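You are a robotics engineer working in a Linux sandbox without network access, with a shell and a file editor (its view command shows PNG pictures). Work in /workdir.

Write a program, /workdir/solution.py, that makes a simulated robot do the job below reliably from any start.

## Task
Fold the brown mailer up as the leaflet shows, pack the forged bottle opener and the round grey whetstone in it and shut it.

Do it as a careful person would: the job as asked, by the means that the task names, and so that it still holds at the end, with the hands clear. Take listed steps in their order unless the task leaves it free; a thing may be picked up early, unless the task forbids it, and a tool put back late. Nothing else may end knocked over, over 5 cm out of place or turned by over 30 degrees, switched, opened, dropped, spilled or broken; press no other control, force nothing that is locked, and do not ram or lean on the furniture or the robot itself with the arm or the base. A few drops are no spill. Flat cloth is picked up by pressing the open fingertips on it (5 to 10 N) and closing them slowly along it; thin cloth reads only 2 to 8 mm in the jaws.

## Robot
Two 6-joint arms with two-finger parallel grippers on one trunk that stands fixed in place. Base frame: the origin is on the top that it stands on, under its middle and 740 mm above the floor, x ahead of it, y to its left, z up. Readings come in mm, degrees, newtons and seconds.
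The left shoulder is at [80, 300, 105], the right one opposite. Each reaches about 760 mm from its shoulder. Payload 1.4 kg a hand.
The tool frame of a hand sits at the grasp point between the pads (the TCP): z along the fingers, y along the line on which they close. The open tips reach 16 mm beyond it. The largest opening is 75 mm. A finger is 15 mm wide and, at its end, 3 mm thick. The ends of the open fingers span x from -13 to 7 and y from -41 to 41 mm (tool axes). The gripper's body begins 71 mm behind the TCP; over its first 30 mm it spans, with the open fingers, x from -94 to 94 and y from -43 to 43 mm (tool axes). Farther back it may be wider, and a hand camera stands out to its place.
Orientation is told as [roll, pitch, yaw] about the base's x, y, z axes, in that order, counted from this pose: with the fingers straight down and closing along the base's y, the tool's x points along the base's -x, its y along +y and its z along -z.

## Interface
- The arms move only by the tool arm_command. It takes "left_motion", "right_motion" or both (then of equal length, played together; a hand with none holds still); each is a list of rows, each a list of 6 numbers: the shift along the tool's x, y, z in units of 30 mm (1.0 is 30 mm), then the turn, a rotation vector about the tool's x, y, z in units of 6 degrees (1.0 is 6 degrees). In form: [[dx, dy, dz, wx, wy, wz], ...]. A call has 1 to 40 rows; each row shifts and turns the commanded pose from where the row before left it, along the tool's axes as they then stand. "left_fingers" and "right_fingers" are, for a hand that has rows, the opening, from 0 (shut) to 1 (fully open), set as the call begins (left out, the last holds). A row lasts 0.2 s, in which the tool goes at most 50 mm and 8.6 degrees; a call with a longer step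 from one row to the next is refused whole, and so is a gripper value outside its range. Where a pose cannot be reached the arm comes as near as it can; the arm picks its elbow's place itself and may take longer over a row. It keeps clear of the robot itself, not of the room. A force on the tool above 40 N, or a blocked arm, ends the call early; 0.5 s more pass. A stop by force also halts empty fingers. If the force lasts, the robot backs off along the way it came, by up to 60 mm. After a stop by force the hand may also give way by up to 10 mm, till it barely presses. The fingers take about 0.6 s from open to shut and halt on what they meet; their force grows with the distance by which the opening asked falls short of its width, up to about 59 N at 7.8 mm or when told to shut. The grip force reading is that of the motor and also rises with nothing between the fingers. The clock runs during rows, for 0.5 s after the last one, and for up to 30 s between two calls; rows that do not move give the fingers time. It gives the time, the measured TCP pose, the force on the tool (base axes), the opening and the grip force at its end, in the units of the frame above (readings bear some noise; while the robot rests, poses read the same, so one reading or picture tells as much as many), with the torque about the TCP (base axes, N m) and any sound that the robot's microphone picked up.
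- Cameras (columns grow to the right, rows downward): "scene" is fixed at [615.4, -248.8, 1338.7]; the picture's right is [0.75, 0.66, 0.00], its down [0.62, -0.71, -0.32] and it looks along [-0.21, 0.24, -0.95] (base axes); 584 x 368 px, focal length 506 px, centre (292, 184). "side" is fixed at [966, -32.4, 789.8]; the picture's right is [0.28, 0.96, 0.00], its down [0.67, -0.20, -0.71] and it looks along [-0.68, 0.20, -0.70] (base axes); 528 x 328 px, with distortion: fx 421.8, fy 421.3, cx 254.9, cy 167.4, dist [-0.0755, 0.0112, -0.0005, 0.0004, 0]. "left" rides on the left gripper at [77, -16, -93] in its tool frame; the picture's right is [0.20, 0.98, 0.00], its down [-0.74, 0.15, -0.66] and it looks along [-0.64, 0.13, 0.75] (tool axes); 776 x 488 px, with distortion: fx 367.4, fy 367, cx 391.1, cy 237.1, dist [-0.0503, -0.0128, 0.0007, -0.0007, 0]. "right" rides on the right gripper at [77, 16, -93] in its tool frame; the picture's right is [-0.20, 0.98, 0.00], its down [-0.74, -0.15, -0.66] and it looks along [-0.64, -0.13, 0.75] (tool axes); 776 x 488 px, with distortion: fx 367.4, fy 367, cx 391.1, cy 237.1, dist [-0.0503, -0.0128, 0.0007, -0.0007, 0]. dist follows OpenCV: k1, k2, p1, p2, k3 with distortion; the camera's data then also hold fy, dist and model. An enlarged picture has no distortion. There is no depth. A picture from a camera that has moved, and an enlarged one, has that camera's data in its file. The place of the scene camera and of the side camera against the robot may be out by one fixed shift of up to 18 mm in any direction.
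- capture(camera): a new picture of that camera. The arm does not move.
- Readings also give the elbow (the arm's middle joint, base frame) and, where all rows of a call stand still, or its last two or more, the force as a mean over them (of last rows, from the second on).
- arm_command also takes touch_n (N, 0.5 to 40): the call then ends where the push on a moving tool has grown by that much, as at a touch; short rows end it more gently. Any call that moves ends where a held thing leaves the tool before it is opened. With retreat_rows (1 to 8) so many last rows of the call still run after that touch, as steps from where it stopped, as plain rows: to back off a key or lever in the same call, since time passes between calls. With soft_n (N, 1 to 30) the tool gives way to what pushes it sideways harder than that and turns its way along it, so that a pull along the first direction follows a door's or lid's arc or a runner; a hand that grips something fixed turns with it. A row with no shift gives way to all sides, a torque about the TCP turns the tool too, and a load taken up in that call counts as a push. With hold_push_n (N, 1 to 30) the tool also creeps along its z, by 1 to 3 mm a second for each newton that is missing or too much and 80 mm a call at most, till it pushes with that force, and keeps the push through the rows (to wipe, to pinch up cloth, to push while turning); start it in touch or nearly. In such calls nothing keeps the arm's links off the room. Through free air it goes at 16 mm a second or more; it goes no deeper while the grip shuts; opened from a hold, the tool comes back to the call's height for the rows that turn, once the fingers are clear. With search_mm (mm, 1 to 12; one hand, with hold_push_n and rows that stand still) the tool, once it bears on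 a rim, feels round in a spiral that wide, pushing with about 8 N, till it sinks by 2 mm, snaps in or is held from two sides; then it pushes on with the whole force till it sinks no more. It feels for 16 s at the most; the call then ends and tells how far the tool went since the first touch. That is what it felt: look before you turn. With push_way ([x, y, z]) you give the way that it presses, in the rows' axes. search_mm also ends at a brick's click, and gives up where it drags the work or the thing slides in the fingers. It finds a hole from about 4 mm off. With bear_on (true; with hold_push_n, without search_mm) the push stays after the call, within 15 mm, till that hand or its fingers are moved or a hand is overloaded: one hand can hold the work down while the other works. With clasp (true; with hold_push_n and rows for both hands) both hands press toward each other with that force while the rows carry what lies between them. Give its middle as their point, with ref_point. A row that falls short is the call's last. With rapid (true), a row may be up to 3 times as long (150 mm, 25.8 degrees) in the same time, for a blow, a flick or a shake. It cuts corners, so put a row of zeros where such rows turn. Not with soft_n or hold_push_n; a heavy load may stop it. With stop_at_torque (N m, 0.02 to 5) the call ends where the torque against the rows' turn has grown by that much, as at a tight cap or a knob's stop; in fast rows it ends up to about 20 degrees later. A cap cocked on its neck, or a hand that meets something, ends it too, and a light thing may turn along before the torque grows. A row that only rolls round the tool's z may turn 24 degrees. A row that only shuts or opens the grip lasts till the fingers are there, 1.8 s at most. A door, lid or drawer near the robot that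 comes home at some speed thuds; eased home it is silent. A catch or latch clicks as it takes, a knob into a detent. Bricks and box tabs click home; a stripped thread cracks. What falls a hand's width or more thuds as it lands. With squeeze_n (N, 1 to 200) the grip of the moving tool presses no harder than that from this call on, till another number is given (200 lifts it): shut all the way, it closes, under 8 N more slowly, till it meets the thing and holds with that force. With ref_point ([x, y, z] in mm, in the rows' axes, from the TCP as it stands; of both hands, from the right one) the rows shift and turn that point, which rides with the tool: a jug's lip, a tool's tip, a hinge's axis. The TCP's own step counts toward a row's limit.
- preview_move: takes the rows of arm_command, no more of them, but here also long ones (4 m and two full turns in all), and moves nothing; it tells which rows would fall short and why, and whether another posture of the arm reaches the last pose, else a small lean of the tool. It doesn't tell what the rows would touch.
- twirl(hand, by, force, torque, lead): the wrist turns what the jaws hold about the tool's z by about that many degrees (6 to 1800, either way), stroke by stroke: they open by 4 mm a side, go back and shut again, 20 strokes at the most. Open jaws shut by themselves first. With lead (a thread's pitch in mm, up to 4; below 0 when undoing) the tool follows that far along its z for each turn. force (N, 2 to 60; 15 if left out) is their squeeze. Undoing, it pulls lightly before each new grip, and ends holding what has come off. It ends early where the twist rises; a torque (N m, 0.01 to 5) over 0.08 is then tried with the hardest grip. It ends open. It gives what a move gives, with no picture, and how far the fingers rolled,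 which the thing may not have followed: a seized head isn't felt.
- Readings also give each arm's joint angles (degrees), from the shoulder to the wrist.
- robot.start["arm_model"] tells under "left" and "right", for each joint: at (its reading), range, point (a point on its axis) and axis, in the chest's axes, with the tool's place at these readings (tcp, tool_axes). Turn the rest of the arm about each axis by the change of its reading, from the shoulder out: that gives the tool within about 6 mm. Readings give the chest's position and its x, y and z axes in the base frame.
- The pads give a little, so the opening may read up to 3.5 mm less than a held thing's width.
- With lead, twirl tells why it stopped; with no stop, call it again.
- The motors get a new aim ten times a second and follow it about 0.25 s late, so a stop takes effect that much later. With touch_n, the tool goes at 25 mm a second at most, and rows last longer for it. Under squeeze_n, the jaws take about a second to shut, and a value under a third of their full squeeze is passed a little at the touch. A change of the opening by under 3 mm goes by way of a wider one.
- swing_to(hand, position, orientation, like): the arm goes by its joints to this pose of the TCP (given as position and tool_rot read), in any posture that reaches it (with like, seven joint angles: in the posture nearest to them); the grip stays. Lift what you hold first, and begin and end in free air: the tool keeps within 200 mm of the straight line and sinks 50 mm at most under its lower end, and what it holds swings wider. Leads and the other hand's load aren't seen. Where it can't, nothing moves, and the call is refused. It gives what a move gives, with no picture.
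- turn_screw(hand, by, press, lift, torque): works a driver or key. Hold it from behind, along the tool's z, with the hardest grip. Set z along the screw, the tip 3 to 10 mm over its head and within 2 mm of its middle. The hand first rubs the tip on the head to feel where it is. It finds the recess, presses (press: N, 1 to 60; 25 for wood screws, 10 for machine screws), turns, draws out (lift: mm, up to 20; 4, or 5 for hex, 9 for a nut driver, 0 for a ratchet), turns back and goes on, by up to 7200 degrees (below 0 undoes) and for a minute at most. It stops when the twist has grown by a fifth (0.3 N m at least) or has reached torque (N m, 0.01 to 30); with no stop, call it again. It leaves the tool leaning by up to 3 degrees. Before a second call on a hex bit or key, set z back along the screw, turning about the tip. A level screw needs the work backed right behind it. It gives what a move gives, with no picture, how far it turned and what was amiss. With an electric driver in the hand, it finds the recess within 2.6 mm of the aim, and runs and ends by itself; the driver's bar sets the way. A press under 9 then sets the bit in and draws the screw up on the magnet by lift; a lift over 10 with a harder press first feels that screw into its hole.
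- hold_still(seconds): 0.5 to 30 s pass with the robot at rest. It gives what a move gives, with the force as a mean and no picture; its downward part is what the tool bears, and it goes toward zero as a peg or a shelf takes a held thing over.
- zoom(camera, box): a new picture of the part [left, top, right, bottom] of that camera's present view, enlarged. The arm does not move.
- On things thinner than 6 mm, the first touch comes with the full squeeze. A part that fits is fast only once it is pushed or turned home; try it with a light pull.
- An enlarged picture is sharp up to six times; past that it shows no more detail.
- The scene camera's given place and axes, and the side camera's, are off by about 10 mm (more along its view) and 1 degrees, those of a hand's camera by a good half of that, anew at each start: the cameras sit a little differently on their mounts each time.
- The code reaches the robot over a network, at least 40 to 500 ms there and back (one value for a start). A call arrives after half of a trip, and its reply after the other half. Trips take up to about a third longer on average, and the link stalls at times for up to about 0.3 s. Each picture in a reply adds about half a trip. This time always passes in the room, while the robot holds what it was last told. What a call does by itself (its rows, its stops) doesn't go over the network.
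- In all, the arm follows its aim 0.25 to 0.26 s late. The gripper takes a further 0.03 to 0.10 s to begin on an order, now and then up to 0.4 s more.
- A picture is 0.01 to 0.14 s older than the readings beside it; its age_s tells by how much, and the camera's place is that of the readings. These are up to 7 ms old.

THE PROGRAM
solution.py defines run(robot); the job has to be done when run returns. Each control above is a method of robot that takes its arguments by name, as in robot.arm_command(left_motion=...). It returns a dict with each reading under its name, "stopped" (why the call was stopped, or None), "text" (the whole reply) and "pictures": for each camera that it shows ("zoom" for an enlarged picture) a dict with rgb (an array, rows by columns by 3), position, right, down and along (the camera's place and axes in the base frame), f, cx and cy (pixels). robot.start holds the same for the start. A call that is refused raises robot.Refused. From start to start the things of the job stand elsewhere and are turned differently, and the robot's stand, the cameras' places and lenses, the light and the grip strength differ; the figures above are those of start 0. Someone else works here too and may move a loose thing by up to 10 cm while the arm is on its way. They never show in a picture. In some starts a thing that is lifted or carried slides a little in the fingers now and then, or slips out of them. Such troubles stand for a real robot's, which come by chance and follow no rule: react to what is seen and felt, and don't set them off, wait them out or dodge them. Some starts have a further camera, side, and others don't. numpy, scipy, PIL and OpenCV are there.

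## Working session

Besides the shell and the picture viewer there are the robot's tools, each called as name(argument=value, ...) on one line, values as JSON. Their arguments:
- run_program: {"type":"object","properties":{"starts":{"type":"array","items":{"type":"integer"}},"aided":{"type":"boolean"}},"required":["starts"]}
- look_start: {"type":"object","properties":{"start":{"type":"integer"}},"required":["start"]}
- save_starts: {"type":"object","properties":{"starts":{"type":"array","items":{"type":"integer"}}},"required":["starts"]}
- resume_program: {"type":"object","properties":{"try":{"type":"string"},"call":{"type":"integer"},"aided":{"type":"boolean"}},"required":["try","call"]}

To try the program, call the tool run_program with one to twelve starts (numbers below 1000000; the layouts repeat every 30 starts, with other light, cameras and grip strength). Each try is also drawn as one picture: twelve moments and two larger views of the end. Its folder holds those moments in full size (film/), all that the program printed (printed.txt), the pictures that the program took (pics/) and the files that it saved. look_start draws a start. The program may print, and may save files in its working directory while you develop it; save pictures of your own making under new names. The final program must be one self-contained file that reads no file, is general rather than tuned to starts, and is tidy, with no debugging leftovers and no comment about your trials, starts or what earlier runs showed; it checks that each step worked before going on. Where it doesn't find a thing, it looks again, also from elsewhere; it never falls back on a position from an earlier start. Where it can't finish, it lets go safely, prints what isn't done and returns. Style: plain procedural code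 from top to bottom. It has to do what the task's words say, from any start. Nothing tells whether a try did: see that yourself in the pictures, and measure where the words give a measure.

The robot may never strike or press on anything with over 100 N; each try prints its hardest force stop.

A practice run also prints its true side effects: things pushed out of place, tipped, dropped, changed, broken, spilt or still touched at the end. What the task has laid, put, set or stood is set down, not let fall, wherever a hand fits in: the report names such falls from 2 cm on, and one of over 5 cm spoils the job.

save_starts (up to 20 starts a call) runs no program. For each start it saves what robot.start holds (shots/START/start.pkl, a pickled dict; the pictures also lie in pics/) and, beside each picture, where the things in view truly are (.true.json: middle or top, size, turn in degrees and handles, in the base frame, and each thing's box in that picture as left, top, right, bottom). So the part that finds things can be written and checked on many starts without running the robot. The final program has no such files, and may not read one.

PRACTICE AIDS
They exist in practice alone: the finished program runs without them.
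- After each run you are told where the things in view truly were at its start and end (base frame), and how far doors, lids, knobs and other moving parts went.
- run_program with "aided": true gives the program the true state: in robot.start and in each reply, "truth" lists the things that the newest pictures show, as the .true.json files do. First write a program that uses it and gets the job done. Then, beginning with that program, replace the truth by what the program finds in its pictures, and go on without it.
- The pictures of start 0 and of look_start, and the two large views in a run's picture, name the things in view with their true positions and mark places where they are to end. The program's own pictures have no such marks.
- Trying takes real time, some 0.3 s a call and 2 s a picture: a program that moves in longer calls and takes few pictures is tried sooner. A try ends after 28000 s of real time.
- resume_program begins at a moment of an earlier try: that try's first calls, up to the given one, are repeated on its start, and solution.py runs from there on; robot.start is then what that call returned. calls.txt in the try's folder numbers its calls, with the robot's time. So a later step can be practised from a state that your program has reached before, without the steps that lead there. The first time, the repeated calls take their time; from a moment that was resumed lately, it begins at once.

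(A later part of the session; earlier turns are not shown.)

```bash
cd /workdir; cat dev/find.py dev/job.py
```

```text
CARD_TINT = np.array([0.12, 0.17])


def robot_mask(pic, skip=None):
    """Where the robot stands in a picture."""
    limbs = [([10, 0, 0], [10, 0, 50], 55), ([10, 0, 0], [10, 0, 1000], 25)]
    for hand, s in SIDE.items():
        place, axes = forward(hand, joints_now(hand))
        foot, elbow, wrist = np.array([60, 300 * s, 0]), state["reply"][hand + "_elbow"], place - axes @ TOOL
        limbs += [(foot - [0, 70, 0], foot + [0, 70, 0], 45), (foot, foot + 130 * UP, 55), (foot + 105 * UP, elbow, 45)]
        if hand != skip:
            limbs += [(elbow, wrist, 55), (wrist, place - 80 * axes[:, 2], 75), (wrist, place, 45), (wrist, place + axes @ [87, 0, -105], 25)]
    mask = np.zeros(pic["rgb"].shape[:2], np.uint8)
    for a, b, radius in limbs:
        for (u, v), depth in zip(*project(pic, np.linspace(a, b, 24))):
            if depth > 100 and max(abs(u), abs(v)) < 3000:
                cv2.circle(mask, (int(u), int(v)), int(pic["f"] * radius / depth), 1, -1)
    return mask


def picture(camera):
    """A new picture with its camera in the base frame, and with a mask of the robot."""
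    if camera not in SIDE:
        pic = call("capture", camera=camera)["pictures"][camera]
        return {**pic, "mask": robot_mask(pic), "position": pic["position"] + state["shift"][camera]}
    pic = tool_view(camera)
    place, axes = forward(camera, joints_now(camera) + offsets(camera))
    pic = {**moved(pic, axes, place, np.zeros(3)), "mask": finger_mask(pic, width(camera))}
    pic["mask"] |= robot_mask(pic, camera)
    return pic


def from_above(pic, centre, half, cell, height):
    """A picture laid out on a level plane round a place: its tints, and where they are valid."""
    steps = np.arange(-int(half / cell), int(half / cell) + 1) * cell
    x, y = np.meshgrid(centre[0] + steps, centre[1] + steps)
    points = np.stack([x, y, np.full(x.shape, height)], -1)
    uv, depth = project(pic, points)
    rows, columns = pic["mask"].shape
    valid = (depth > 30) & (uv[..., 0] > 1) & (uv[..., 0] < columns - 2) & (uv[..., 1] > 1) & (uv[..., 1] < rows - 2)
    valid &= np.linalg.norm(points - pic["position"], axis=-1) < 4 * pic["position"][2]
    uv = np.clip(uv, -10, 2000)
    return sample(tint(cv2.GaussianBlur(pic["rgb"], (0, 0), 0.7)), uv), valid & (sample(pic["mask"], uv) == 0)


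def best_match(evidence, shape, centre, cell, yaws):
    """The place, turn and score at which a stencil fits a map of evidence best."""
    middle, best = (len(shape) - 1) / 2, (-np.inf, None)
    for yaw in yaws:
        stencil = cv2.warpAffine(shape, cv2.getRotationMatrix2D((middle, middle), -float(yaw), 1), shape.shape)
        scores = cv2.matchTemplate(evidence.astype(np.float32), stencil, cv2.TM_CCORR)
        _, score, _, at = cv2.minMaxLoc(scores)
        if score > best[0]:
            best = score, np.r_[centre[:2] + (np.array(at) - (len(scores) - 1) / 2) * cell, yaw]
    return best[1], best[0] / np.abs(shape).sum()


def find_mailer(pic, centre, reach, yaws):
    """The mailer's place and turn near a place, from its colour against the table, and how well it fits."""
    cell, half = 5.0, 300
    card, eye = np.zeros((int(2 * half / cell) + 1,) * 2, np.uint8), to_box(pic["position"])
    for name, turn, shift in zip(NAMES, *panel_frames(state["folds"])):
        corners = np.array([(x, y, CARD) for x, y in PANELS[name][3]]) @ turn.T + shift
        shadow = eye[:2] + (corners[:, :2] - eye[:2]) * (eye[2] - CARD) / (eye[2] - corners[:, 2:])
        cv2.fillConvexPoly(card, np.round((shadow + half) / cell).astype(np.int32), 1)
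    shape = card * np.where(cv2.erode(card, np.ones((13, 13))), 0.3, 1.0) - (cv2.dilate(card, np.ones((13, 13))) - card)
    colour, valid = from_above(pic, centre, half + reach, cell, CARD)
    if valid.sum() < 300:
        return None, 0.0
    bright = valid & (colour[..., 0] > np.percentile(colour[valid, 0], 85) - 0.45)
    counts = np.histogram2d(*colour[bright, 1:].T, bins=100, range=[[-0.3, 0.7]] * 2)[0]
    counts, (da, db) = cv2.GaussianBlur(counts, (0, 0), 2), np.round(CARD_TINT * 100).astype(int)
    pairs = counts[:-da, :-db] * counts[da:, db:]
    brown = np.array(np.unravel_index(pairs.argmax(), pairs.shape)) / 100 - 0.295 + CARD_TINT
    like = np.clip(3 - np.linalg.norm(colour[..., 1:] - brown, axis=-1) / 0.036, -1, 1)
    like[colour[..., 0] < np.median(colour[bright, 0]) - 0.8] = -0.3
    return best_match(like * valid, shape.astype(np.float32), np.array(centre, float), cell, yaws)


# The two things to pack.
OPENER, STONE = "bottle opener", "whetstone"


def ground_of(colour, valid):
    """Each cell's brightness and warmth against the table's, and which cells show table or card."""
    warmth = colour[..., 1] + colour[..., 2]
    bright = valid & (colour[..., 0] > np.percentile(colour[valid, 0], 80) - 0.4) & (colour[..., 1] > -0.1)
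    counts = cv2.GaussianBlur(np.histogram(warmth[bright], 150, (-0.5, 1))[0].astype(np.float32)[None], (0, 0), 2)[0]
    peak = np.argmax((counts > 0.4 * counts.max()) & (counts >= np.roll(counts, -1)))
    warmth = warmth - (peak / 100 - 0.495)
    light = colour[..., 0] - np.median(colour[bright & (np.abs(warmth) < 0.05), 0])
    return light, warmth


def find_thing(name, pic, centre, reach, cell, level=0.0):
    """A thing's place and turn near a place, and how well it fits: the opener is dark, the stone bluer than the table."""
    half = 85
    colour, valid = from_above(pic, centre, half + reach, cell, level + (8.5 if name == OPENER else 13))
    if valid.sum() * cell ** 2 < 8000:
        return None, 0.0
    light, warmth = ground_of(colour, valid)
    x, y = np.meshgrid(*[np.arange(-int(half / cell), int(half / cell) + 1) * cell] * 2)
    if name == OPENER:
        away = np.minimum(np.maximum(np.abs(x + 19) - 47, np.abs(y) - 8), np.abs(np.hypot(x - 45, y) - 17.5) - 3.5)
        evidence, gap, yaws = np.clip((-0.5 - light) / 0.2, -1, 1), 4, range(0, 360, 5)
        evidence[(evidence < 0) & ((warmth < -0.07) | (colour[..., 1] < -0.1))] = 0
    else:
        away, gap, yaws = np.hypot(x, y) - 26, 2, [0]
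        evidence = np.clip((-0.06 - warmth) / 0.03, -1, 1) * (light > (-0.7 if reach < 200 else -0.2))
    within, around = away < 0, (away > gap) & (away < gap + 12)
    shape = (within / within.sum() - around / around.sum()).astype(np.float32)
    return best_match(evidence * valid, shape, np.array(centre, float), cell, yaws)


def find_leaflet(pic):
    """The middle of the leaflet's lower edge, its turn, and how well it fits: rows of drawings on pale paper that leans back."""
    cell, reach, pad, centre, marks = 10.0, 80, 28, np.array([200.0, 0]), []
    drawings, margins = [(x, -1.3) for x in (-150, -120, -15, 15, 120, 150)], [(x, 2) for x in (-200, -68, 68, 200)]
    rows = [(-22, [(x, -1.5) for x in range(-180, 181, 60)])] + [(up, drawings + margins) for up in (42, 133, 218)]
    for up, row in rows + [(up, [(x, 0.5) for x in range(-180, 181, 60)]) for up in (8, 90, 176)]:
        colour, valid = from_above(pic, centre, (reach + pad) * cell, cell, max(up, 0) * 0.89)
        light, warmth = ground_of(colour, valid)
        paper = np.clip((light - 3 * warmth - 0.2) / 0.15, -1, 1) * valid
        marks += [(paper * weight, np.array([x, up * (0.45 if up > 0 else 1), 0])) for x, weight in row]
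    best = None, 0.0
    for yaw in range(0, 360, 4):
        shifts = [pad + np.round(spin(UP, yaw)[:2] @ point / cell).astype(int) for _, point in marks]
        scores = sum(paper[j:j + 2 * reach + 1, i:i + 2 * reach + 1] for (paper, _), (i, j) in zip(marks, shifts))
        j, i = np.unravel_index(scores.argmax(), scores.shape)
        best = max(best, (np.r_[centre + (np.array([i, j]) - reach) * cell, yaw], scores.max() / 70), key=lambda match: match[1])
    return best


# The mailer's place (x, y, yaw) while it is flat and once its walls are up, and where its middle stays while it is turned.
BENCH, STAND = np.array([230.0, 4, -90]), np.array([252.0, 4, -90])
TURNING_SPOT, MIDDLE = np.array([236.0, 4]), np.array([0, 40.0, 0])
ALOFT = [0, -5, 62, 70, 90, 0]
HAND = {1: "right", -1: "left"}
TAG = {1: "+", -1: "-"}
X, Y = np.array([1.0, 0, 0]), np.array([0, 1.0, 0])


def to_box(point):
    centre, frame = box_frame()
    return frame.T @ (np.array(point, float) - centre)


def hand_goal(hand):
    """Where the fingertips were last sent, in the box's frame."""
    place, axes = forward(hand, state["goal"][hand] + offsets(hand))
    return to_box(place + axes @ TIP)


def wrapped(degrees):
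    return (degrees + 180) % 360 - 180


def leaning(toward, tilt, camera):
    """Tool axes with the hand leaning that way from upright, and its camera on the given side."""
    return spin(np.cross(UP, toward), tilt) @ pointing(-UP, camera)


def posed(s, out, back, camera):
    """Tool axes of the hand on side s, leaning outward and toward the lid; its camera is outward (0) or in front (90)."""
    lean = np.array([s * out, back, 1e-9])
    return leaning(lean * [1, 1, 0] + 1e-9 * X, np.hypot(out, back), spin(UP, -s * camera) @ X * s)


def facing(hand, place, tilt=12, roll=60):
    """Tool axes at a place for a hand that leans toward its own shoulder, its camera rolled aside."""
    back = unit((to_box([60, 300 * SIDE[hand], 0]) - place) * [1, 1, 0])
    return leaning(back, tilt, spin(UP, roll * SIDE[hand]) @ back)


def both(waypoints, step=20, turn=6, **options):
    """Moves several hands at once along straight lines."""
    play({hand: trace(hand, way, step, turn) for hand, way in waypoints.items()}, **options)


def grip(hand, opening, squeeze=200, rest=2):
    play({hand: []}, {hand: opening}, rest, squeeze_n=squeeze)


def lift(*hands, by=40):
    """Takes the strain out of the arms where they stand, then lifts the hands."""
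    ways = {}
    for hand in hands:
        place, axes = hand_pose(hand)
        ways[hand] = [pose(place, axes, push=(0, 0, -4))] if state["extra"][hand].any() else []
        ways[hand] += [pose(place + 4 * UP, axes), pose(place + by * UP, axes)]
    both(ways, step=12)


def bear_down(spots, force):
    """Sets fingertips on the card: {hand: (place, axes)}."""
    both({hand: [pose(place + 12 * UP, axes)] for hand, (place, axes) in spots.items()})
    both({hand: [pose(place - UP, axes), pose(place - UP, axes, push=-force * UP)] for hand, (place, axes) in spots.items()}, step=5)


def rise():
    """Takes both hands straight up, above all that stands on the table, and ahead of their shoulders."""
    ways = {}
    for hand in SIDE:
        place, axes = hand_pose(hand)
        back = facing(hand, place, 0, 0)[:, 0]
        stations = [(z, spin(np.cross(UP, back), tilt) @ axes) for z, tilt in ((140, 8), (220, 24), (320, 44))]
        ways[hand] = [pose([*place[:2], z], leaned) for z, leaned in stations if place[2] < 200]
    both(ways, step=30)
    swing({hand: [ALOFT] for hand in SIDE})


def on_card(point, margin=14):
    ring = point[:2] + margin * np.array([(np.cos(a), np.sin(a)) for a in np.arange(12) * np.pi / 6] + [(0, 0)])
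    return np.any([inside(name, ring, 0.1) for name in NAMES], 0).all()


def slide(grips, goal):
    """Slides the flat mailer toward (x, y, yaw) under one fingertip or two: {hand: point of the card}."""
    force, creep = 8.0, 1.2
    bear_down({hand: (p, facing(hand, p)) for hand, p in grips.items()}, force)
    middle, angle = np.mean(list(grips.values()), 0), wrapped(goal[2] - state["belief"][2])
    shift = to_box([*goal[:2], 0] + spin(UP, goal[2]) @ middle) - middle
    count = int(max(np.linalg.norm(shift) / 14, abs(angle) / 4)) + 2
    ways = {}
    for hand, p in grips.items():
        path = [middle + t * shift + spin(UP, t * angle) @ (p - middle) - UP for t in np.linspace(0, creep, count + 1)]
        ways[hand] = [pose(b, facing(hand, b), push=force * (0.5 * unit(b - a + 1e-6) - UP)) for a, b in zip(path, path[1:])]
    both(ways, step=50, turn=30)
    lift(*grips)
    state["belief"][:3] = goal
    find_flat(grips)


def find_flat(hands):
    """Finds the flat mailer again near where it was thought to be, under these hands."""
    expected = state["belief"][:3].copy()
    for camera in ["scene", *hands]:
        found, _ = find_mailer(picture(camera), expected, 130, expected[2] + np.arange(-40, 41, 2))
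        if found is not None:
            state["belief"][:3] = found
            doubt(12, 3)
            if any(look(hand, reaches=WIDE, share=0.55) for hand in hands):
                if camera == "scene":
                    state["shift"][camera][:2] += state["belief"][:2] - found[:2]
                return
    raise Stuck("the mailer is not where it was expected")


def hover(grips):
    """Brings hands over points of the flat card, looks, and shuts the fingers."""
    known = {hand: hand in state["calibrated"] for hand in grips}
    travel({hand: [pose(p + 45 * UP, facing(hand, p))] for hand, p in grips.items()}, {hand: 0 if known[hand] else 75 for hand in grips})
    state["calibrated"] |= {hand for hand in grips if not known[hand] and find_mount(hand)}
    if not any([look(hand, reaches=WIDE, share=0.55) for hand in grips]):
        find_flat(grips)
    if not all(known.values()):
        play({hand: [] for hand in grips}, {hand: 0 for hand in grips}, 2)


def spot_for(yaw):
    """The mailer's place when its middle is on the turning spot."""
    return np.r_[TURNING_SPOT - (spin(UP, yaw) @ MIDDLE)[:2], yaw]


def elbow_room(hand, point):
    """How freely a hand works at a point: neither too near the robot nor too far from it."""
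    reach = np.linalg.norm(to_box([60, 300 * SIDE[hand], 0]) - point)
    return min(reach - 200, 520 - reach, np.linalg.norm(to_box([10, 0, 0]) - point) - 160, 60)


def best_spot(hands):
    """The hand and the point of the flat card at which it works most freely."""
    options = [(hand, np.array([x, y, CARD])) for hand in hands for x in (-75, 0, 75) for y in (-85, -20, 40, 90, 160)]
    return max(options, key=lambda option: elbow_room(*option) - np.linalg.norm(option[1] - MIDDLE) / 4)


def place_mailer():
    """Slides the flat mailer in front of the robot and turns its lid away from it."""
    for _ in range(12):
        miss = BENCH - state["belief"][:3]
        miss[2] = wrapped(miss[2])
        goal = spot_for(state["belief"][2])
        if np.linalg.norm(miss[:2]) < 14 and abs(miss[2]) < 4:
            return
        if np.linalg.norm(goal[:2] - state["belief"][:2]) > (35 if abs(miss[2]) > 20 else 65):
            hand, point = best_spot(SIDE)
            grips = {hand: point}
            swing({other: [ALOFT] for other in SIDE if other != hand})
        elif abs(miss[2]) > 20:
            stroke = miss[2] / np.ceil((abs(miss[2]) - 8) / 55)
            across = spin(UP, 90 - 0.58 * stroke - state["belief"][2]) @ X * 125
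            middles = sorted((np.array([x, y, CARD]) for x in range(-40, 41, 5) for y in range(-10, 81, 5)), key=lambda p: np.linalg.norm(p - MIDDLE))
            middle = next(p for p in middles if on_card(p + across) and on_card(p - across))
            grips, goal = {"left": middle + across, "right": middle - across}, spot_for(state["belief"][2] + stroke)
        else:
            grips, goal = {HAND[s]: np.array([128.0 * s, 35, CARD]) for s in HAND}, BENCH
        hover(grips)
        slide(grips, goal)
        say("slid")
    raise Stuck("the mailer would not slide into place")


def fold(name):
    return state["folds"].get(name, 0.0)


def on_panel(name, folds, x, y, off=0.0):
    """The point that lies that far off a panel's outer face, and the panel's axes, at these folds."""
    turns, shifts = panel_frames({**state["folds"], **folds})
    i = NAMES.index(name)
    return turns[i] @ [x, y, -off] + shifts[i], turns[i]


def prise():
    """Lifts the front wall off the table: one finger pins the base, the other holds the wall's edge by friction."""
    hand, flat, length, peak = "right", leaning(X, 12, X), 58.6, 58
    side, inset, level, skew = np.sign(flat[1, 1]), 12.0, CARD, 0.0

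    def rolled(roll, opening, back=0, force=0):
        axes = spin(-X, roll + skew) @ flat
        return pose([45, inset - 52.5, level - 1] - back * axes[:, 2], axes, TIP + side * opening / 2 * Y, -force * UP)

    def edge(angle):
        run, rise = inset + length * np.cos(np.radians(angle)), length * np.sin(np.radians(angle))
        return np.hypot(run, rise), np.degrees(np.arctan2(rise, run))

    def touched(roll, finger):
        move(hand, [rolled(roll, 75, 3), rolled(roll, 75), rolled(roll, 75, 0, 10)], step=5, turn=3, rest=1)
        return hand_pose(hand, TIP + finger * side * 38.5 * Y)[0][2]

    if fold("front") >= 19:
        return
    swing({"left": [ALOFT]})
    travel({hand: [rolled(-2, 75, 70), rolled(-2, 75, 25)]}, {hand: 75})
    see(hand, {"front": 8})
    for attempt in range(6):
        angle = max(fold("front"), 0)
        if angle >= 19:
            say("prised", hand)
            return
        inset = np.sqrt(70.5 ** 2 - (length * np.sin(np.radians(angle))) ** 2) - length * np.cos(np.radians(angle))
        (span, slope), (end_span, end_slope) = edge(angle), edge(peak)
        start = max(slope - 10, -2.5 - 0.5 * (attempt % 2))
        end, narrow = start + end_slope - slope, np.cos(np.radians(slope - start))
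        move(hand, [rolled(start, 75, 25), rolled(start, 75, 8)], step=10)
        see(hand, {"front": 8})
        if angle < 3:
            table, card = touched(-8, -1), touched(4, 1)
            level, skew = card, np.degrees((table - card + CARD) / 77)
            print("   touched", round(table, 1), round(card, 1), round(skew, 1))
            move(hand, [rolled(start, 75, 4)])
        move(hand, [rolled(start, 75), rolled(start, 75, 0, 13)], step=5)
        say("  landed %.1f" % start, hand)
        move(hand, [rolled(start, span * narrow, 0, 13)], 45, rest=7, squeeze_n=11)
        say("  pinched %.1f" % (span * narrow), hand)
        move(hand, [rolled(start, span * narrow, 0, 22)], 45, rest=1, squeeze_n=15)
        say("  pinched %.1f" % (span * narrow), hand)
        move(hand, [rolled(start + k * (end - start), (span + k * k * (end_span - span)) * narrow, 0, 22) for k in (0.25, 0.5, 0.75, 1)], turn=2.5, rest=5)
        say("  rolled %.1f" % (end_span * narrow), hand)
        move(hand, [rolled(end, 75, 0, 15)], 75, rest=1, squeeze_n=200)
        move(hand, [rolled(end, 75, -1, 3), rolled(end - 10, 75, 25)], step=10)
        doubt(2, 1)
        state["folds"]["front"] = max(fold("front"), 14)
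        see(hand, {"front": 12})
    if fold("front") < 15:
        raise Stuck("the front wall would not come off the table")
```

```bash
cd /workdir; cat dev/rng.sh dev/sides.sh; dev/rng.sh 065_start69 169 215 230 | cut -c1-260
```

```text
#!/bin/bash
# rng.sh RUNDIR FROM TO [WIDTH] [names of folds to drop]
awk -v a=$2 -v b=$3 '{ if (match($0,/#[0-9]+/)) n=substr($0,RSTART+1,RLENGTH-1)+0; else if ($1=="look") n=$3+0; else if ($1=="REMARK") n=$2+0; if (n>=a && n<=b) print }' /workdir/runs/$1/log.txt | grep -vE "^MARK|stops so far: [0-9], the hardest at [0-9]+ N'\]|^    [a-zA-Z ]|^Traceback" | sed -E "s/ chg \[[^]]*\]//; s/ dq \[[^]]*\]//; s/ ~[a-z]+[-+]?=[-0-9]+//g; s/ (${5:-zz})[-+]?=[-0-9]+//g; s/ [a-z]+[-+]?=-?[0-2]( |$)/ /g; s/ [a-z]+[-+]?=-?[0-2]( |$)/ /g; s/ t[0-9]+ / /; s/np.float..//g; s/ 2.0 0//; s/ +/ /g; s/\[ /[/g; s/ box / /; s/good //" | cut -c1-${4:-130}
#!/bin/bash
# compact listing of the side-wall rolls
for d in "$@"; do echo "== $d"; python3 - "/workdir/runs/$d/log.txt" <<'P'
import re,sys
L=open(sys.argv[1]).read().split('\n'); out=[]; tag='+'
for i,l in enumerate(L):
    m=re.match(r'(holding|caught|pressed|pinch|shut|roll|back|opened|home|side) #(\d+)',l)
    if 'click' in l and 'REMARK' in l: out.append('CLICK%d'%l.count('click'))
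    if not m: continue
    k=m.group(1); g=lambda n:(re.search(r'(?<![a-z])~?%s=(-?\d+)'%re.escape(n),l) or [0,'?'])[1]
    if k=='holding':
        if out: print(' '.join(out))
        out=['#'+m.group(2)]; tag='+' if ' L [' in l else '-'; continue
    w=re.search(r' w(\d+)',l); off=re.search(r'off \[([^]]*)\]',l)
    if k in('caught',): out.append('%s c:%s/%s'%(tag,g('top'+tag),g('inner'+tag)))
    elif k=='pressed': 
        if out[-1].startswith('P'): out.pop()
        out.append('P[%s]'%','.join(off.group(1).split()))
    elif k=='side': out.append('END %s/%s/%s'%(g('outer'+tag),g('top'+tag),g('inner'+tag)))
    else: out.append('%s%s:%s/%s'%(k[0],w.group(1),g('top'+tag),g('inner'+tag)))
print(' '.join(out))
P
done
DONE turn the left ears in #169 | [244 3 -88] fe-=81 front=73 be-=86 fe+=80 be+=80
 look left 171 625 0.71 [232.4 1.7 -89.8] front=75(0)
holding #173 L [-42 -59 27] w2 off [-4 2 -5] | [244 3 -89] 3.0 1 fe-=81 front=72 be-=86 fe+=80 back=70 be+=80
 look right 176 699 0.80 [252.9 34.1 -88.6] back=70(0)
shifted #176 R [245 1 79] w24 off [0 -2 -3] L [-43 -59 26] w2 off [-4 0 -6] | [263 35 -89] 3.0 1 fe-=81 front=74 be-=86 fe+=80 back=70 be+=80
tipped #177 L [-60 -57 50] w2 off [-4 2 -4] | [264 46 -89] 47.0 23 fe-=81 front=75 be-=86 fe+=80 back=70 outer-=17 top-=4 
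lowered #179 R [156 -6 18] w24 off [3 -1 -2] L [-45 -62 19] w2 off [-7 -2 -14] | [265 36 -87] fe-=81 front=76 be-=86 fe+=80 back=70 be+=80 outer+=38 top+=8 outer-=5 inner+=7 
raised #180 R [126 -3 47] w24 off [2 1 1] | [265 36 -87] fe-=81 front=76 be-=86 fe+=84 back=70 be+=82 outer+=72 outer-=5 
over #182 R [87 -1 55] w60 off [1 1 5] L [-44 -54 21] w2 off [-6 -2 -13] | [265 37 -87] fe-=81 front=92 be-=86 fe+=90 back=70 be+=101 outer+=90 top+=69 outer-=5 inner+=28 
caught #183 R [81 -1 55] w48 off [-2 2 4] L [-44 -54 21] w2 off [-6 -2 -13] | [265 37 -87] fe-=81 front=92 be-=86 fe+=90 back=70 be+=100 outer+=90 top+=66 outer-=5 inner+=38 
 look left 189 522 0.64 [255.7 36.9 -89.4] front=82(1) back=70(0) front ear-=81(1) back ear-=86(1)
 look left 191 good.36 [256.5 35.3 -89.4] front=81(1) back=70(1) front ear-=81(1) back ear-=89(1)
landed #192 L [-100 6 56] w54 off [-2 1 0] | [266 39 -87] fe-=81 front=82 be-=88 fe+=90 be+=98 outer+=90 top+=66 outer-=5 inner+=38 
pressed #193 L [-96 11 55] w40 off [1 9 4] | [266 39 -87] fe-=81 front=82 be-=90 fe+=90 be+=99 outer+=90 top+=66 outer-=4 inner+=38 
pressed #194 L [-101 -1 36] w23 off [-6 -1 -11] | [264 39 -86] fe-=76 front=82 be-=99 fe+=90 be+=99 outer+=90 top+=65 outer-=4 inner+=39 
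pinch #195 R [76 1 55] w39 off [-10 5 8] | [265 37 -86] fe-=75 front=82 be-=95 fe+=89 be+=97 outer+=90 top+=62 outer-=4 inner+=49 
pinch #196 R [84 2 50] w34 off [-4 6 6] | [264 38 -86] fe-=75 front=82 be-=97 fe+=90 be+=96 outer+=90 top+=57 outer-=4 inner+=69 
pinch #197 R [89 -1 47] w30 off [-1 4 4] | [263 40 -86] fe-=76 front=82 be-=99 fe+=92 be+=95 outer+=91 top+=51 outer-=4 inner+=90 
 REMARK 198 ['stopped in row 3 (right hand): the held thing left the tool; the commanded pose is now the measured one']
pinch #199 R [90 -4 48] w27 off [-1 2 5] | [261 46 -87] fe-=78 front=78 be-=98 fe+=89 be+=89 outer+=89 top+=44 outer-=4 inner+=106 
shut #200 R [94 -3 50] w24 off [0 1 0] | [261 45 -87] fe-=78 front=77 be-=98 fe+=89 be+=89 outer+=89 top+=42 outer-=4 inner+=112 
roll #201 R [91 -5 54] w20 off [-3 -1 4] | [260 46 -88] 3.0 1 fe-=79 front=77 be-=99 fe+=89 be+=89 outer+=89 top+=38 outer-=4 inner+=113 
roll #202 R [92 -4 53] w18 off [-3 -1 3] | [261 47 -88] fe-=79 front=77 be-=99 fe+=89 be+=89 outer+=89 top+=37 outer-=4 inner+=114 
roll #203 R [91 -3 53] w16 off [-3 0 3] | [261 47 -87] fe-=79 front=77 be-=99 fe+=89 be+=89 outer+=89 top+=37 outer-=4 inner+=114 
roll #204 R [92 -4 54] w16 off [-3 0 4] | [261 47 -87] fe-=79 front=77 be-=99 fe+=89 be+=89 outer+=89 top+=37 outer-=4 inner+=114 
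roll #205 R [92 -4 55] w15 off [-2 0 5] | [260 48 -87] fe-=78 front=76 be-=99 fe+=89 be+=89 outer+=89 top+=36 outer-=4 inner+=115 
back #206 R [90 -8 53] w16 off [-2 -4 -2] | [260 49 -87] fe-=80 front=76 be-=100 fe+=89 be+=89 outer+=90 top+=42 outer-=4 inner+=114 
back #207 R [88 -8 54] w18 off [-4 -5 -1] | [260 50 -88] fe-=79 front=76 be-=101 fe+=89 be+=90 outer+=90 top+=37 outer-=4 inner+=113
back #208 R [88 -9 54] w18 off [-4 -5 -1] | [260 50 -88] fe-=79 front=76 be-=101 fe+=89 be+=90 outer+=90 top+=37 outer-=4 inner+=113
back #209 R [88 -9 54] w18 off [-4 -5 -1] | [260 50 -88] fe-=79 front=76 be-=101 fe+=89 be+=90 outer+=90 top+=36 outer-=4 inner+=114
roll #210 R [90 -5 59] w14 off [-1 -2 4] | [261 50 -87] fe-=79 front=76 be-=101 fe+=89 be+=89 outer+=90 top+=34 outer-=4 inner+=116
roll #211 R [91 -4 60] w12 off [-1 -1 5] | [261 50 -87] fe-=79 front=76 be-=100 fe+=89 be+=89 outer+=90 top+=34 outer-=4 inner+=116
roll #212 R [92 -4 61] w12 off [1 -1 6] | [260 49 -87] fe-=79 be-=100 fe+=89 be+=89 outer+=90 top+=33 outer-=4 inner+=116
roll #213 R [93 -4 62] w12 off [1 -1 7] | [260 49 -87] fe-=79 be-=100 fe+=89 be+=89 outer+=90 top+=31 outer-=4 inner+=118
back #214 R [91 -7 61] w12 off [-2 -3 -1] | [261 49 -87] fe-=78 front=76 be-=100 fe+=89 be+=90 outer+=90 top+=36 outer-=4 inner+=114
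back #215 R [91 -7 61] w12 off [-2 -3 -1] | [261 49 -87] fe-=78 front=76 be-=100 fe+=89 be+=89 outer+=89 top+=36 outer-=4 inner+=114
```

```bash
cd /workdir; python3 tmp/q3.py 065; python3 tmp/q3.py 064; cat tmp/q3.py
```

```text
065_start62 | O [-22. -18.]  161 | O [-22. -18.]  161 S [39.  1.] z12 | O [-22. -18.]  161 S [38. -0.] z12 lid ['88'] ['-1']
065_start69 lid ['0'] []
065_start75 | O [-11. -18.]  163 | O [-12. -19.]  162 S [39.  4.] z12 | O [-11. -19.]  159 S [40.  2.] z12 lid ['82'] ['-2']
065_start77 | O [ 23. -16.]   16 | O [ 24. -17.]   18 S [-38.   2.] z12 | O [ 22. -18.]   18 S [-39.   1.] z12 lid ['88'] ['1']
065_start79 | O [ 24. -18.]   15 | O [ 24. -18.]   15 S [-23.  -0.] z21 | O [ 25. -18.]   16 S [-24.   2.] z20 lid ['88'] ['0']
065_start80 | O [ -9. -16.]  164 | O [-11. -17.]  162 S [47.  2.] z12 | O [-10. -18.]  161 S [47.  2.] z12 lid ['91'] ['-5']
065_start81 | O [-24. -21.]  164 | O [-23. -22.]  163 S [35. -2.] z12 | O [-23. -22.]  163 S [35. -2.] z12 lid ['82'] ['1']
065_start82 | O [ 25. -13.]   16 | O [ 25. -14.]   18 S [-37.   4.] z12 | O [ 24. -13.]   17 S [-36.   5.] z12 lid ['88'] ['-0']
065_start83 | O [ -1. -11.]  165 | O [ -1. -11.]  166 S [37.  9.] z21 | O [ -0. -11.]  166 S [37. 12.] z20 lid ['91'] ['-0']
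065_start86 | O [-22. -20.]  162 | O [-22. -21.]  162 S [38.  6.] z12 | O [-22. -21.]  162 S [38.  6.] z12 lid ['88'] ['-0']
065_start87 | O [-19. -17.]  162 | O [-19. -19.]  159 S [40. -2.] z12 | O [-19. -18.]  159 S [40. -1.] z12 lid ['91'] ['2']
065_start88 | O [-21. -19.]  162 | O [-22. -19.]  163 S [38.  7.] z12 | O [-21. -18.]  163 S [38.  8.] z12 lid ['85'] ['-7']
064_start68 lid ['5'] []
import pickle,sys,glob,re,numpy as np
np.set_printoptions(precision=0,suppress=True,linewidth=200)
for d in sorted(sum((glob.glob('/workdir/runs/%s*'%a) for a in sys.argv[1:]),[])):
    txt=open(d+'/log.txt').read(); L=pickle.load(open(d+'/log.pkl','rb'))
    out=d[-11:]
    for mk in('s12','s13','s17'):
        m=re.search(r'MARK %s (\d+)'%mk,txt)
        if not m: continue
        T={}
        for l in L:
            if l[0]<=int(m.group(1)):
                for t in l[2].get('truth') or []: T[t['name']]=t
        b=T['brown mailer']; c,s=np.cos(np.radians(b['yaw'])),np.sin(np.radians(b['yaw'])); R=np.array([[c,-s],[s,c]])
        f=lambda t:(np.array(t['centre'][:2])-b['centre'][:2])@R
        o,w=T['forged bottle opener'],T['round grey whetstone']; a=(o['yaw']-b['yaw']+180)%360-180
        out+=' | O %s %4.0f'%(f(o),a)+(' S %s z%d'%(f(w),w['centre'][2]) if mk!='s12' else '')
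    tr=re.findall(r'tray \[\[([^\]]*)\]',txt)
    print(out,'lid',re.findall(r'lid=(\d+)',txt)[-1:], re.findall(r'lifted (-?\d+)',txt)[-2:-1])
```

```bash
cd /workdir; dev/rng.sh 065_start69 215 400 200 | cut -c1-200 | tail -n +2 | head -50; echo; dev/sides.sh 065_start82 | fold -w 250
```

```text
back #216 R [90 -7 61] w12 off [-3 -3 -1] | [261 49 -87] fe-=78 front=76 be-=100 fe+=89 be+=90 outer+=90 top+=35 outer-=4 inner+=114
back #217 R [90 -7 61] w12 off [-3 -3 0] | [261 49 -87] fe-=78 front=76 be-=100 fe+=89 be+=89 outer+=89 top+=34 outer-=4 inner+=114
roll #218 R [93 -5 67] w8 off [0 -1 5] | [261 50 -87] fe-=78 be-=100 fe+=89 be+=89 outer+=90 top+=29 outer-=4 inner+=116
back #219 R [91 -7 66] w8 off [-2 -2 -1] | [261 50 -87] fe-=78 be-=100 fe+=89 be+=89 outer+=90 top+=29 outer-=4 inner+=117
back #220 R [91 -7 66] w8 off [-2 -3 -1] | [261 50 -87] fe-=78 be-=100 fe+=89 be+=89 outer+=89 top+=31 outer-=4 inner+=116
back #221 R [91 -7 66] w8 off [-2 -3 -1] | [261 50 -87] fe-=78 front=76 be-=100 fe+=89 be+=89 outer+=89 top+=32 outer-=4 inner+=115
back #222 R [91 -7 67] w5 off [-2 -3 0] | [261 50 -87] fe-=78 be-=100 fe+=89 be+=89 outer+=89 top+=37 outer-=4 inner+=108
opened #223 R [99 -7 65] w26 off [6 -3 -2] | [261 41 -87] fe-=77 front=76 be-=90 fe+=87 be+=87 outer+=84 top+=41 outer-=4 inner+=79
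Trouble: the side wall's tabs did not click.
RETRY #223 | [261 41 -87] fe-=77 front=76 be-=90 fe+=87 be+=87 outer+=84 top+=41 outer-=4 inner+=79
 again scene [237.5 37.6 -88.6] 0.61063915
 look left 235 FAILED
 look right 236 FAILED
Trouble: the mailer does not look as it should.
RETRY #236 | [262 37 -86] fe-=74 be-=86 fe+=80 be+=80 outer+=52 top+=36 outer-=4 inner+=70
 RANGE right [-2.1 -19. 106.4 87.4 50.2 -33.8]
 RANGE right [-2.1 -18.2 102.9 90.1 50.2 -33.8]
 REMARK 239 ['right hand out of reach, approached as far as the arm can: row 6 (row 6: joint 4 at its end (1 is at the shoulder); short by 13.0 mm and 1.0 degrees)']
 RANGE left [-14.4 -22.6 111.8 88.4 47.7 -43.3]
 RANGE left [-17.6 -21.2 108.3 93.2 47.7 -47.4]
 RANGE left [-20.9 -19.6 104.6 97.9 47.9 -51.6]
 RANGE left [-20.9 -18.7 101. 100.6 47.9 -51.6]
 RANGE left [-20.9 -17.7 97.2 103.3 47.9 -51.6]
 again scene [237.5 37.6 -88.6] 0.61266524
 look left 248 FAILED
 look right 249 330 0.36 [253.5 33. -85.6] front=90(1) back=89(2) outer+=52(1) top+=44(8) inner+=62(7)
 look left 251 FAILED
 look left 252 FAILED
Trouble: the mailer does not look as it should.
RETRY #252 | [262 37 -86] fe-=74 front=68 be-=86 fe+=80 back=61 outer+=52 top+=36 outer-=4 inner+=70
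 again scene [238.5 43. -88.6] 0.66953236
 look left 264 FAILED
 look right 265 FAILED
Trouble: the mailer does not look as it should.
RETRY #265 | [262 37 -86] fe-=74 be-=86 fe+=80 be+=80 outer+=52 top+=36 outer-=4 inner+=70
 RANGE left [-17.5 -21.8 110.5 90.8 47.6 -46.8]
 RANGE left [-20.1 -20.6 107.6 94.6 47.7 -50.2]
 RANGE left [-22.7 -19.3 104.6 98.4 47.9 -53.5]
 RANGE left [-22.7 -18.4 101. 101.1 47.9 -53.5]
 RANGE left [-22.7 -17.4 97.3 103.8 47.9 -53.5]
Not done: lock the right side wall

== 065_start82
#190 + c:70/24 P[-4,-3,-1] p41:85/20 p35:89/22 p30:99/26 p28:99/39 s16:97/62 r14:97/62 r13:97/62 r12:96/64 r11:96/65 r11:96/65 b13:97/64 b14:97/64 b14:97/64 b14:92/68 r12:92/69 r10:93/68 r10:93/70 b11:94/69 b11:94/68 b11:94/68 b11:94/68 r10:93/69 b10
:94/68 b9:94/68 b0:85/34 b0:85/34 o26:73/49
#256 + c:55/40 P[-2,-5,-1] p42:54/40 p36:54/40 p30:66/40 p27:74/44 s0:68/42 r0:70/44
#300 + c:49/62 P[-7,-4,1] p43:63/61 p35:74/61 p29:86/60 p26:96/63 s14:69/108 r10:62/118 r9:60/119 b12:73/107 CLICK2 b13:80/101 o26:80/101 h0:94/86 h0:94/86 END 90/93/86
#345 - c:94/9 p41:96/9 p35:97/18 p30:97/35 p27:97/50 s19:95/64 r16:95/65 r14:95/65 r13:91/70 r11:78/91 r11:72/98 b13:71/101 b12:70/110 b13:78/102 CLICK2 b14:80/101 o26:80/99 h0:90/90 h0:94/87 END 90/93/87
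#391
#456
#481 p58:93/86 p50:93/86 p41:93/86 p36:93/86 p28:93/86 o70:93/86
```

```bash
cd /workdir; for d in runs/065_*; do echo "== $d"; grep -E "^(landed|pressed) " $d/log.txt | sed -E 's/ ~[a-z]+[-+]?=[-0-9]+//g; s/ t[0-9]+ / /; s/ +/ /g; s/\[ /[/g; s/ (outer|top|inner|wing)[-+]=[-0-9]+//g; s/\| box \[[^]]*\] [0-9.]+ [0-9]+//' | cut -c1-150; done
```

```text
== runs/065_start62
landed #232 L [-108 3 52] w51 off [-6 -1 -3]  be+=101 fe+=90 be-=77 fe-=78
pressed #233 L [-107 0 48] w38 off [-9 -2 -3]  be+=95 fe+=89 be-=78 fe-=79
pressed #234 L [-104 -2 45] w25 off [-9 -2 -2]  be+=89 fe+=89 be-=85 fe-=86
== runs/065_start69
landed #192 L [-100 6 56] w54 off [-2 1 0]  fe-=81 front=82 be-=88 fe+=90 be+=98
pressed #193 L [-96 11 55] w40 off [1 9 4]  fe-=81 front=82 be-=90 fe+=90 be+=99
pressed #194 L [-101 -1 36] w23 off [-6 -1 -11]  fe-=76 front=82 be-=99 fe+=90 be+=99
== runs/065_start75
landed #200 L [-98 3 56] w49 off [0 0 1]  fe-=85 be-=84 be+=100 fe+=90
pressed #201 L [-97 -2 51] w36 off [0 -4 0]  fe-=87 be-=85 be+=89 fe+=89
pressed #202 L [-96 -2 47] w24 off [-1 -2 1]  fe-=90 be-=88 be+=90 fe+=90
== runs/065_start77
landed #206 L [-103 5 57] w51 off [-2 2 2]  fe-=80 be-=81 fe+=89 be+=98
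pressed #207 L [-101 0 53] w38 off [-3 -2 1]  fe-=79 be-=81 fe+=89 be+=89
pressed #208 L [-100 -1 48] w23 off [-5 -1 2]  fe-=84 be-=84 fe+=89 be+=89
== runs/065_start79
landed #164 L [-102 3 55] w50 off [-1 0 0]  be-=81 fe-=83 be+=99 fe+=89
pressed #165 L [-100 -3 50] w37 off [-3 -5 -2]  be-=82 fe-=84 be+=89 fe+=89
pressed #166 L [-99 -3 46] w23 off [-4 -3 -1]  be-=85 fe-=88 be+=89 fe+=89
== runs/065_start80
landed #191 L [-95 3 59] w49 off [3 0 4]  fe-=83 front=83 be-=87 fe+=90 be+=99
pressed #192 L [-93 -2 54] w35 off [3 -3 3]  fe-=84 front=85 be-=90 fe+=90 be+=90
pressed #193 L [-91 -1 50] w23 off [4 -1 4]  fe-=90 front=88 be-=94 fe+=90 be+=90
== runs/065_start81
landed #365 L [-105 2 54] w51 off [-3 -3 -1]  fe-=79 be-=76 fe+=89 be+=100
pressed #366 L [-102 -2 51] w38 off [-3 -4 0]  fe-=81 be-=78 fe+=89 be+=92
pressed #367 L [-102 -3 46] w24 off [-7 -3 0]  fe-=84 be-=81 fe+=89 be+=89
== runs/065_start82
landed #209 L [-103 2 54] w50 off [-1 -2 -1]  be+=100 fe+=89 be-=80 fe-=78
pressed #210 L [-103 -2 50] w37 off [-5 -4 -2]  be+=89 fe+=89 be-=79 fe-=79
pressed #211 L [-99 -3 46] w22 off [-4 -3 -1]  be+=89 fe+=89 be-=86 fe-=88
landed #275 L [-104 -3 51] w44 off [-2 -4 -2]  be+=93 fe+=93 be-=79 fe-=78
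pressed #276 L [-103 -4 48] w34 off [-5 -5 -2]  be+=93 fe+=93 be-=81 fe-=82
pressed #277 L [-98 -5 46] w24 off [-2 -5 -1]  be+=93 fe+=93 be-=88 fe-=91
landed #319 L [-102 -5 54] w43 off [0 -4 1]  be+=88 fe+=87 be-=82 fe-=78
pressed #320 L [-103 -4 50] w33 off [-5 -4 0]  be+=88 fe+=88 be-=80 fe-=78
pressed #321 L [-102 -4 47] w22 off [-7 -4 1]  be+=88 fe+=88 be-=83 fe-=82
== runs/065_start83
landed #191 L [-104 0 52] w50 off [-3 -4 -3]  fe-=83 fe+=89 be+=95 be-=80
pressed #192 L [-102 -3 48] w37 off [-4 -5 -3]  fe-=85 fe+=89 be+=89 be-=81
pressed #193 L [-98 -4 44] w23 off [-2 -4 -2]  fe-=95 fe+=89 be+=89 be-=91
== runs/065_start86
landed #187 L [-106 5 53] w53 off [-5 1 -2]  fe+=89 be+=99 front=81 fe-=77 be-=80
pressed #188 L [-106 1 49] w36 off [-7 -1 -2]  fe+=89 be+=89 fe-=77 be-=79
pressed #189 L [-104 -1 45] w23 off [-9 -1 -1]  fe+=89 be+=89 fe-=81 be-=81
== runs/065_start87
landed #200 L [-102 2 53] w51 off [-2 -2 -2]  fe+=90 fe-=79 be+=99 be-=79
pressed #201 L [-101 -1 50] w39 off [-3 -3 -1]  fe+=90 fe-=81 be+=94 be-=79
pressed #202 L [-101 -2 46] w24 off [-5 -2 0]  fe+=90 fe-=84 be+=90 be-=83
== runs/065_start88
landed #188 L [-103 2 56] w50 off [-1 -1 1]  fe-=81 fe+=90 be-=78 be+=99
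pressed #189 L [-101 -3 51] w37 off [-3 -4 0]  fe-=82 fe+=89 be-=78 be+=89
pressed #190 L [-100 -3 47] w23 off [-5 -3 0]  fe-=86 fe+=89 be-=82 be+=90
```

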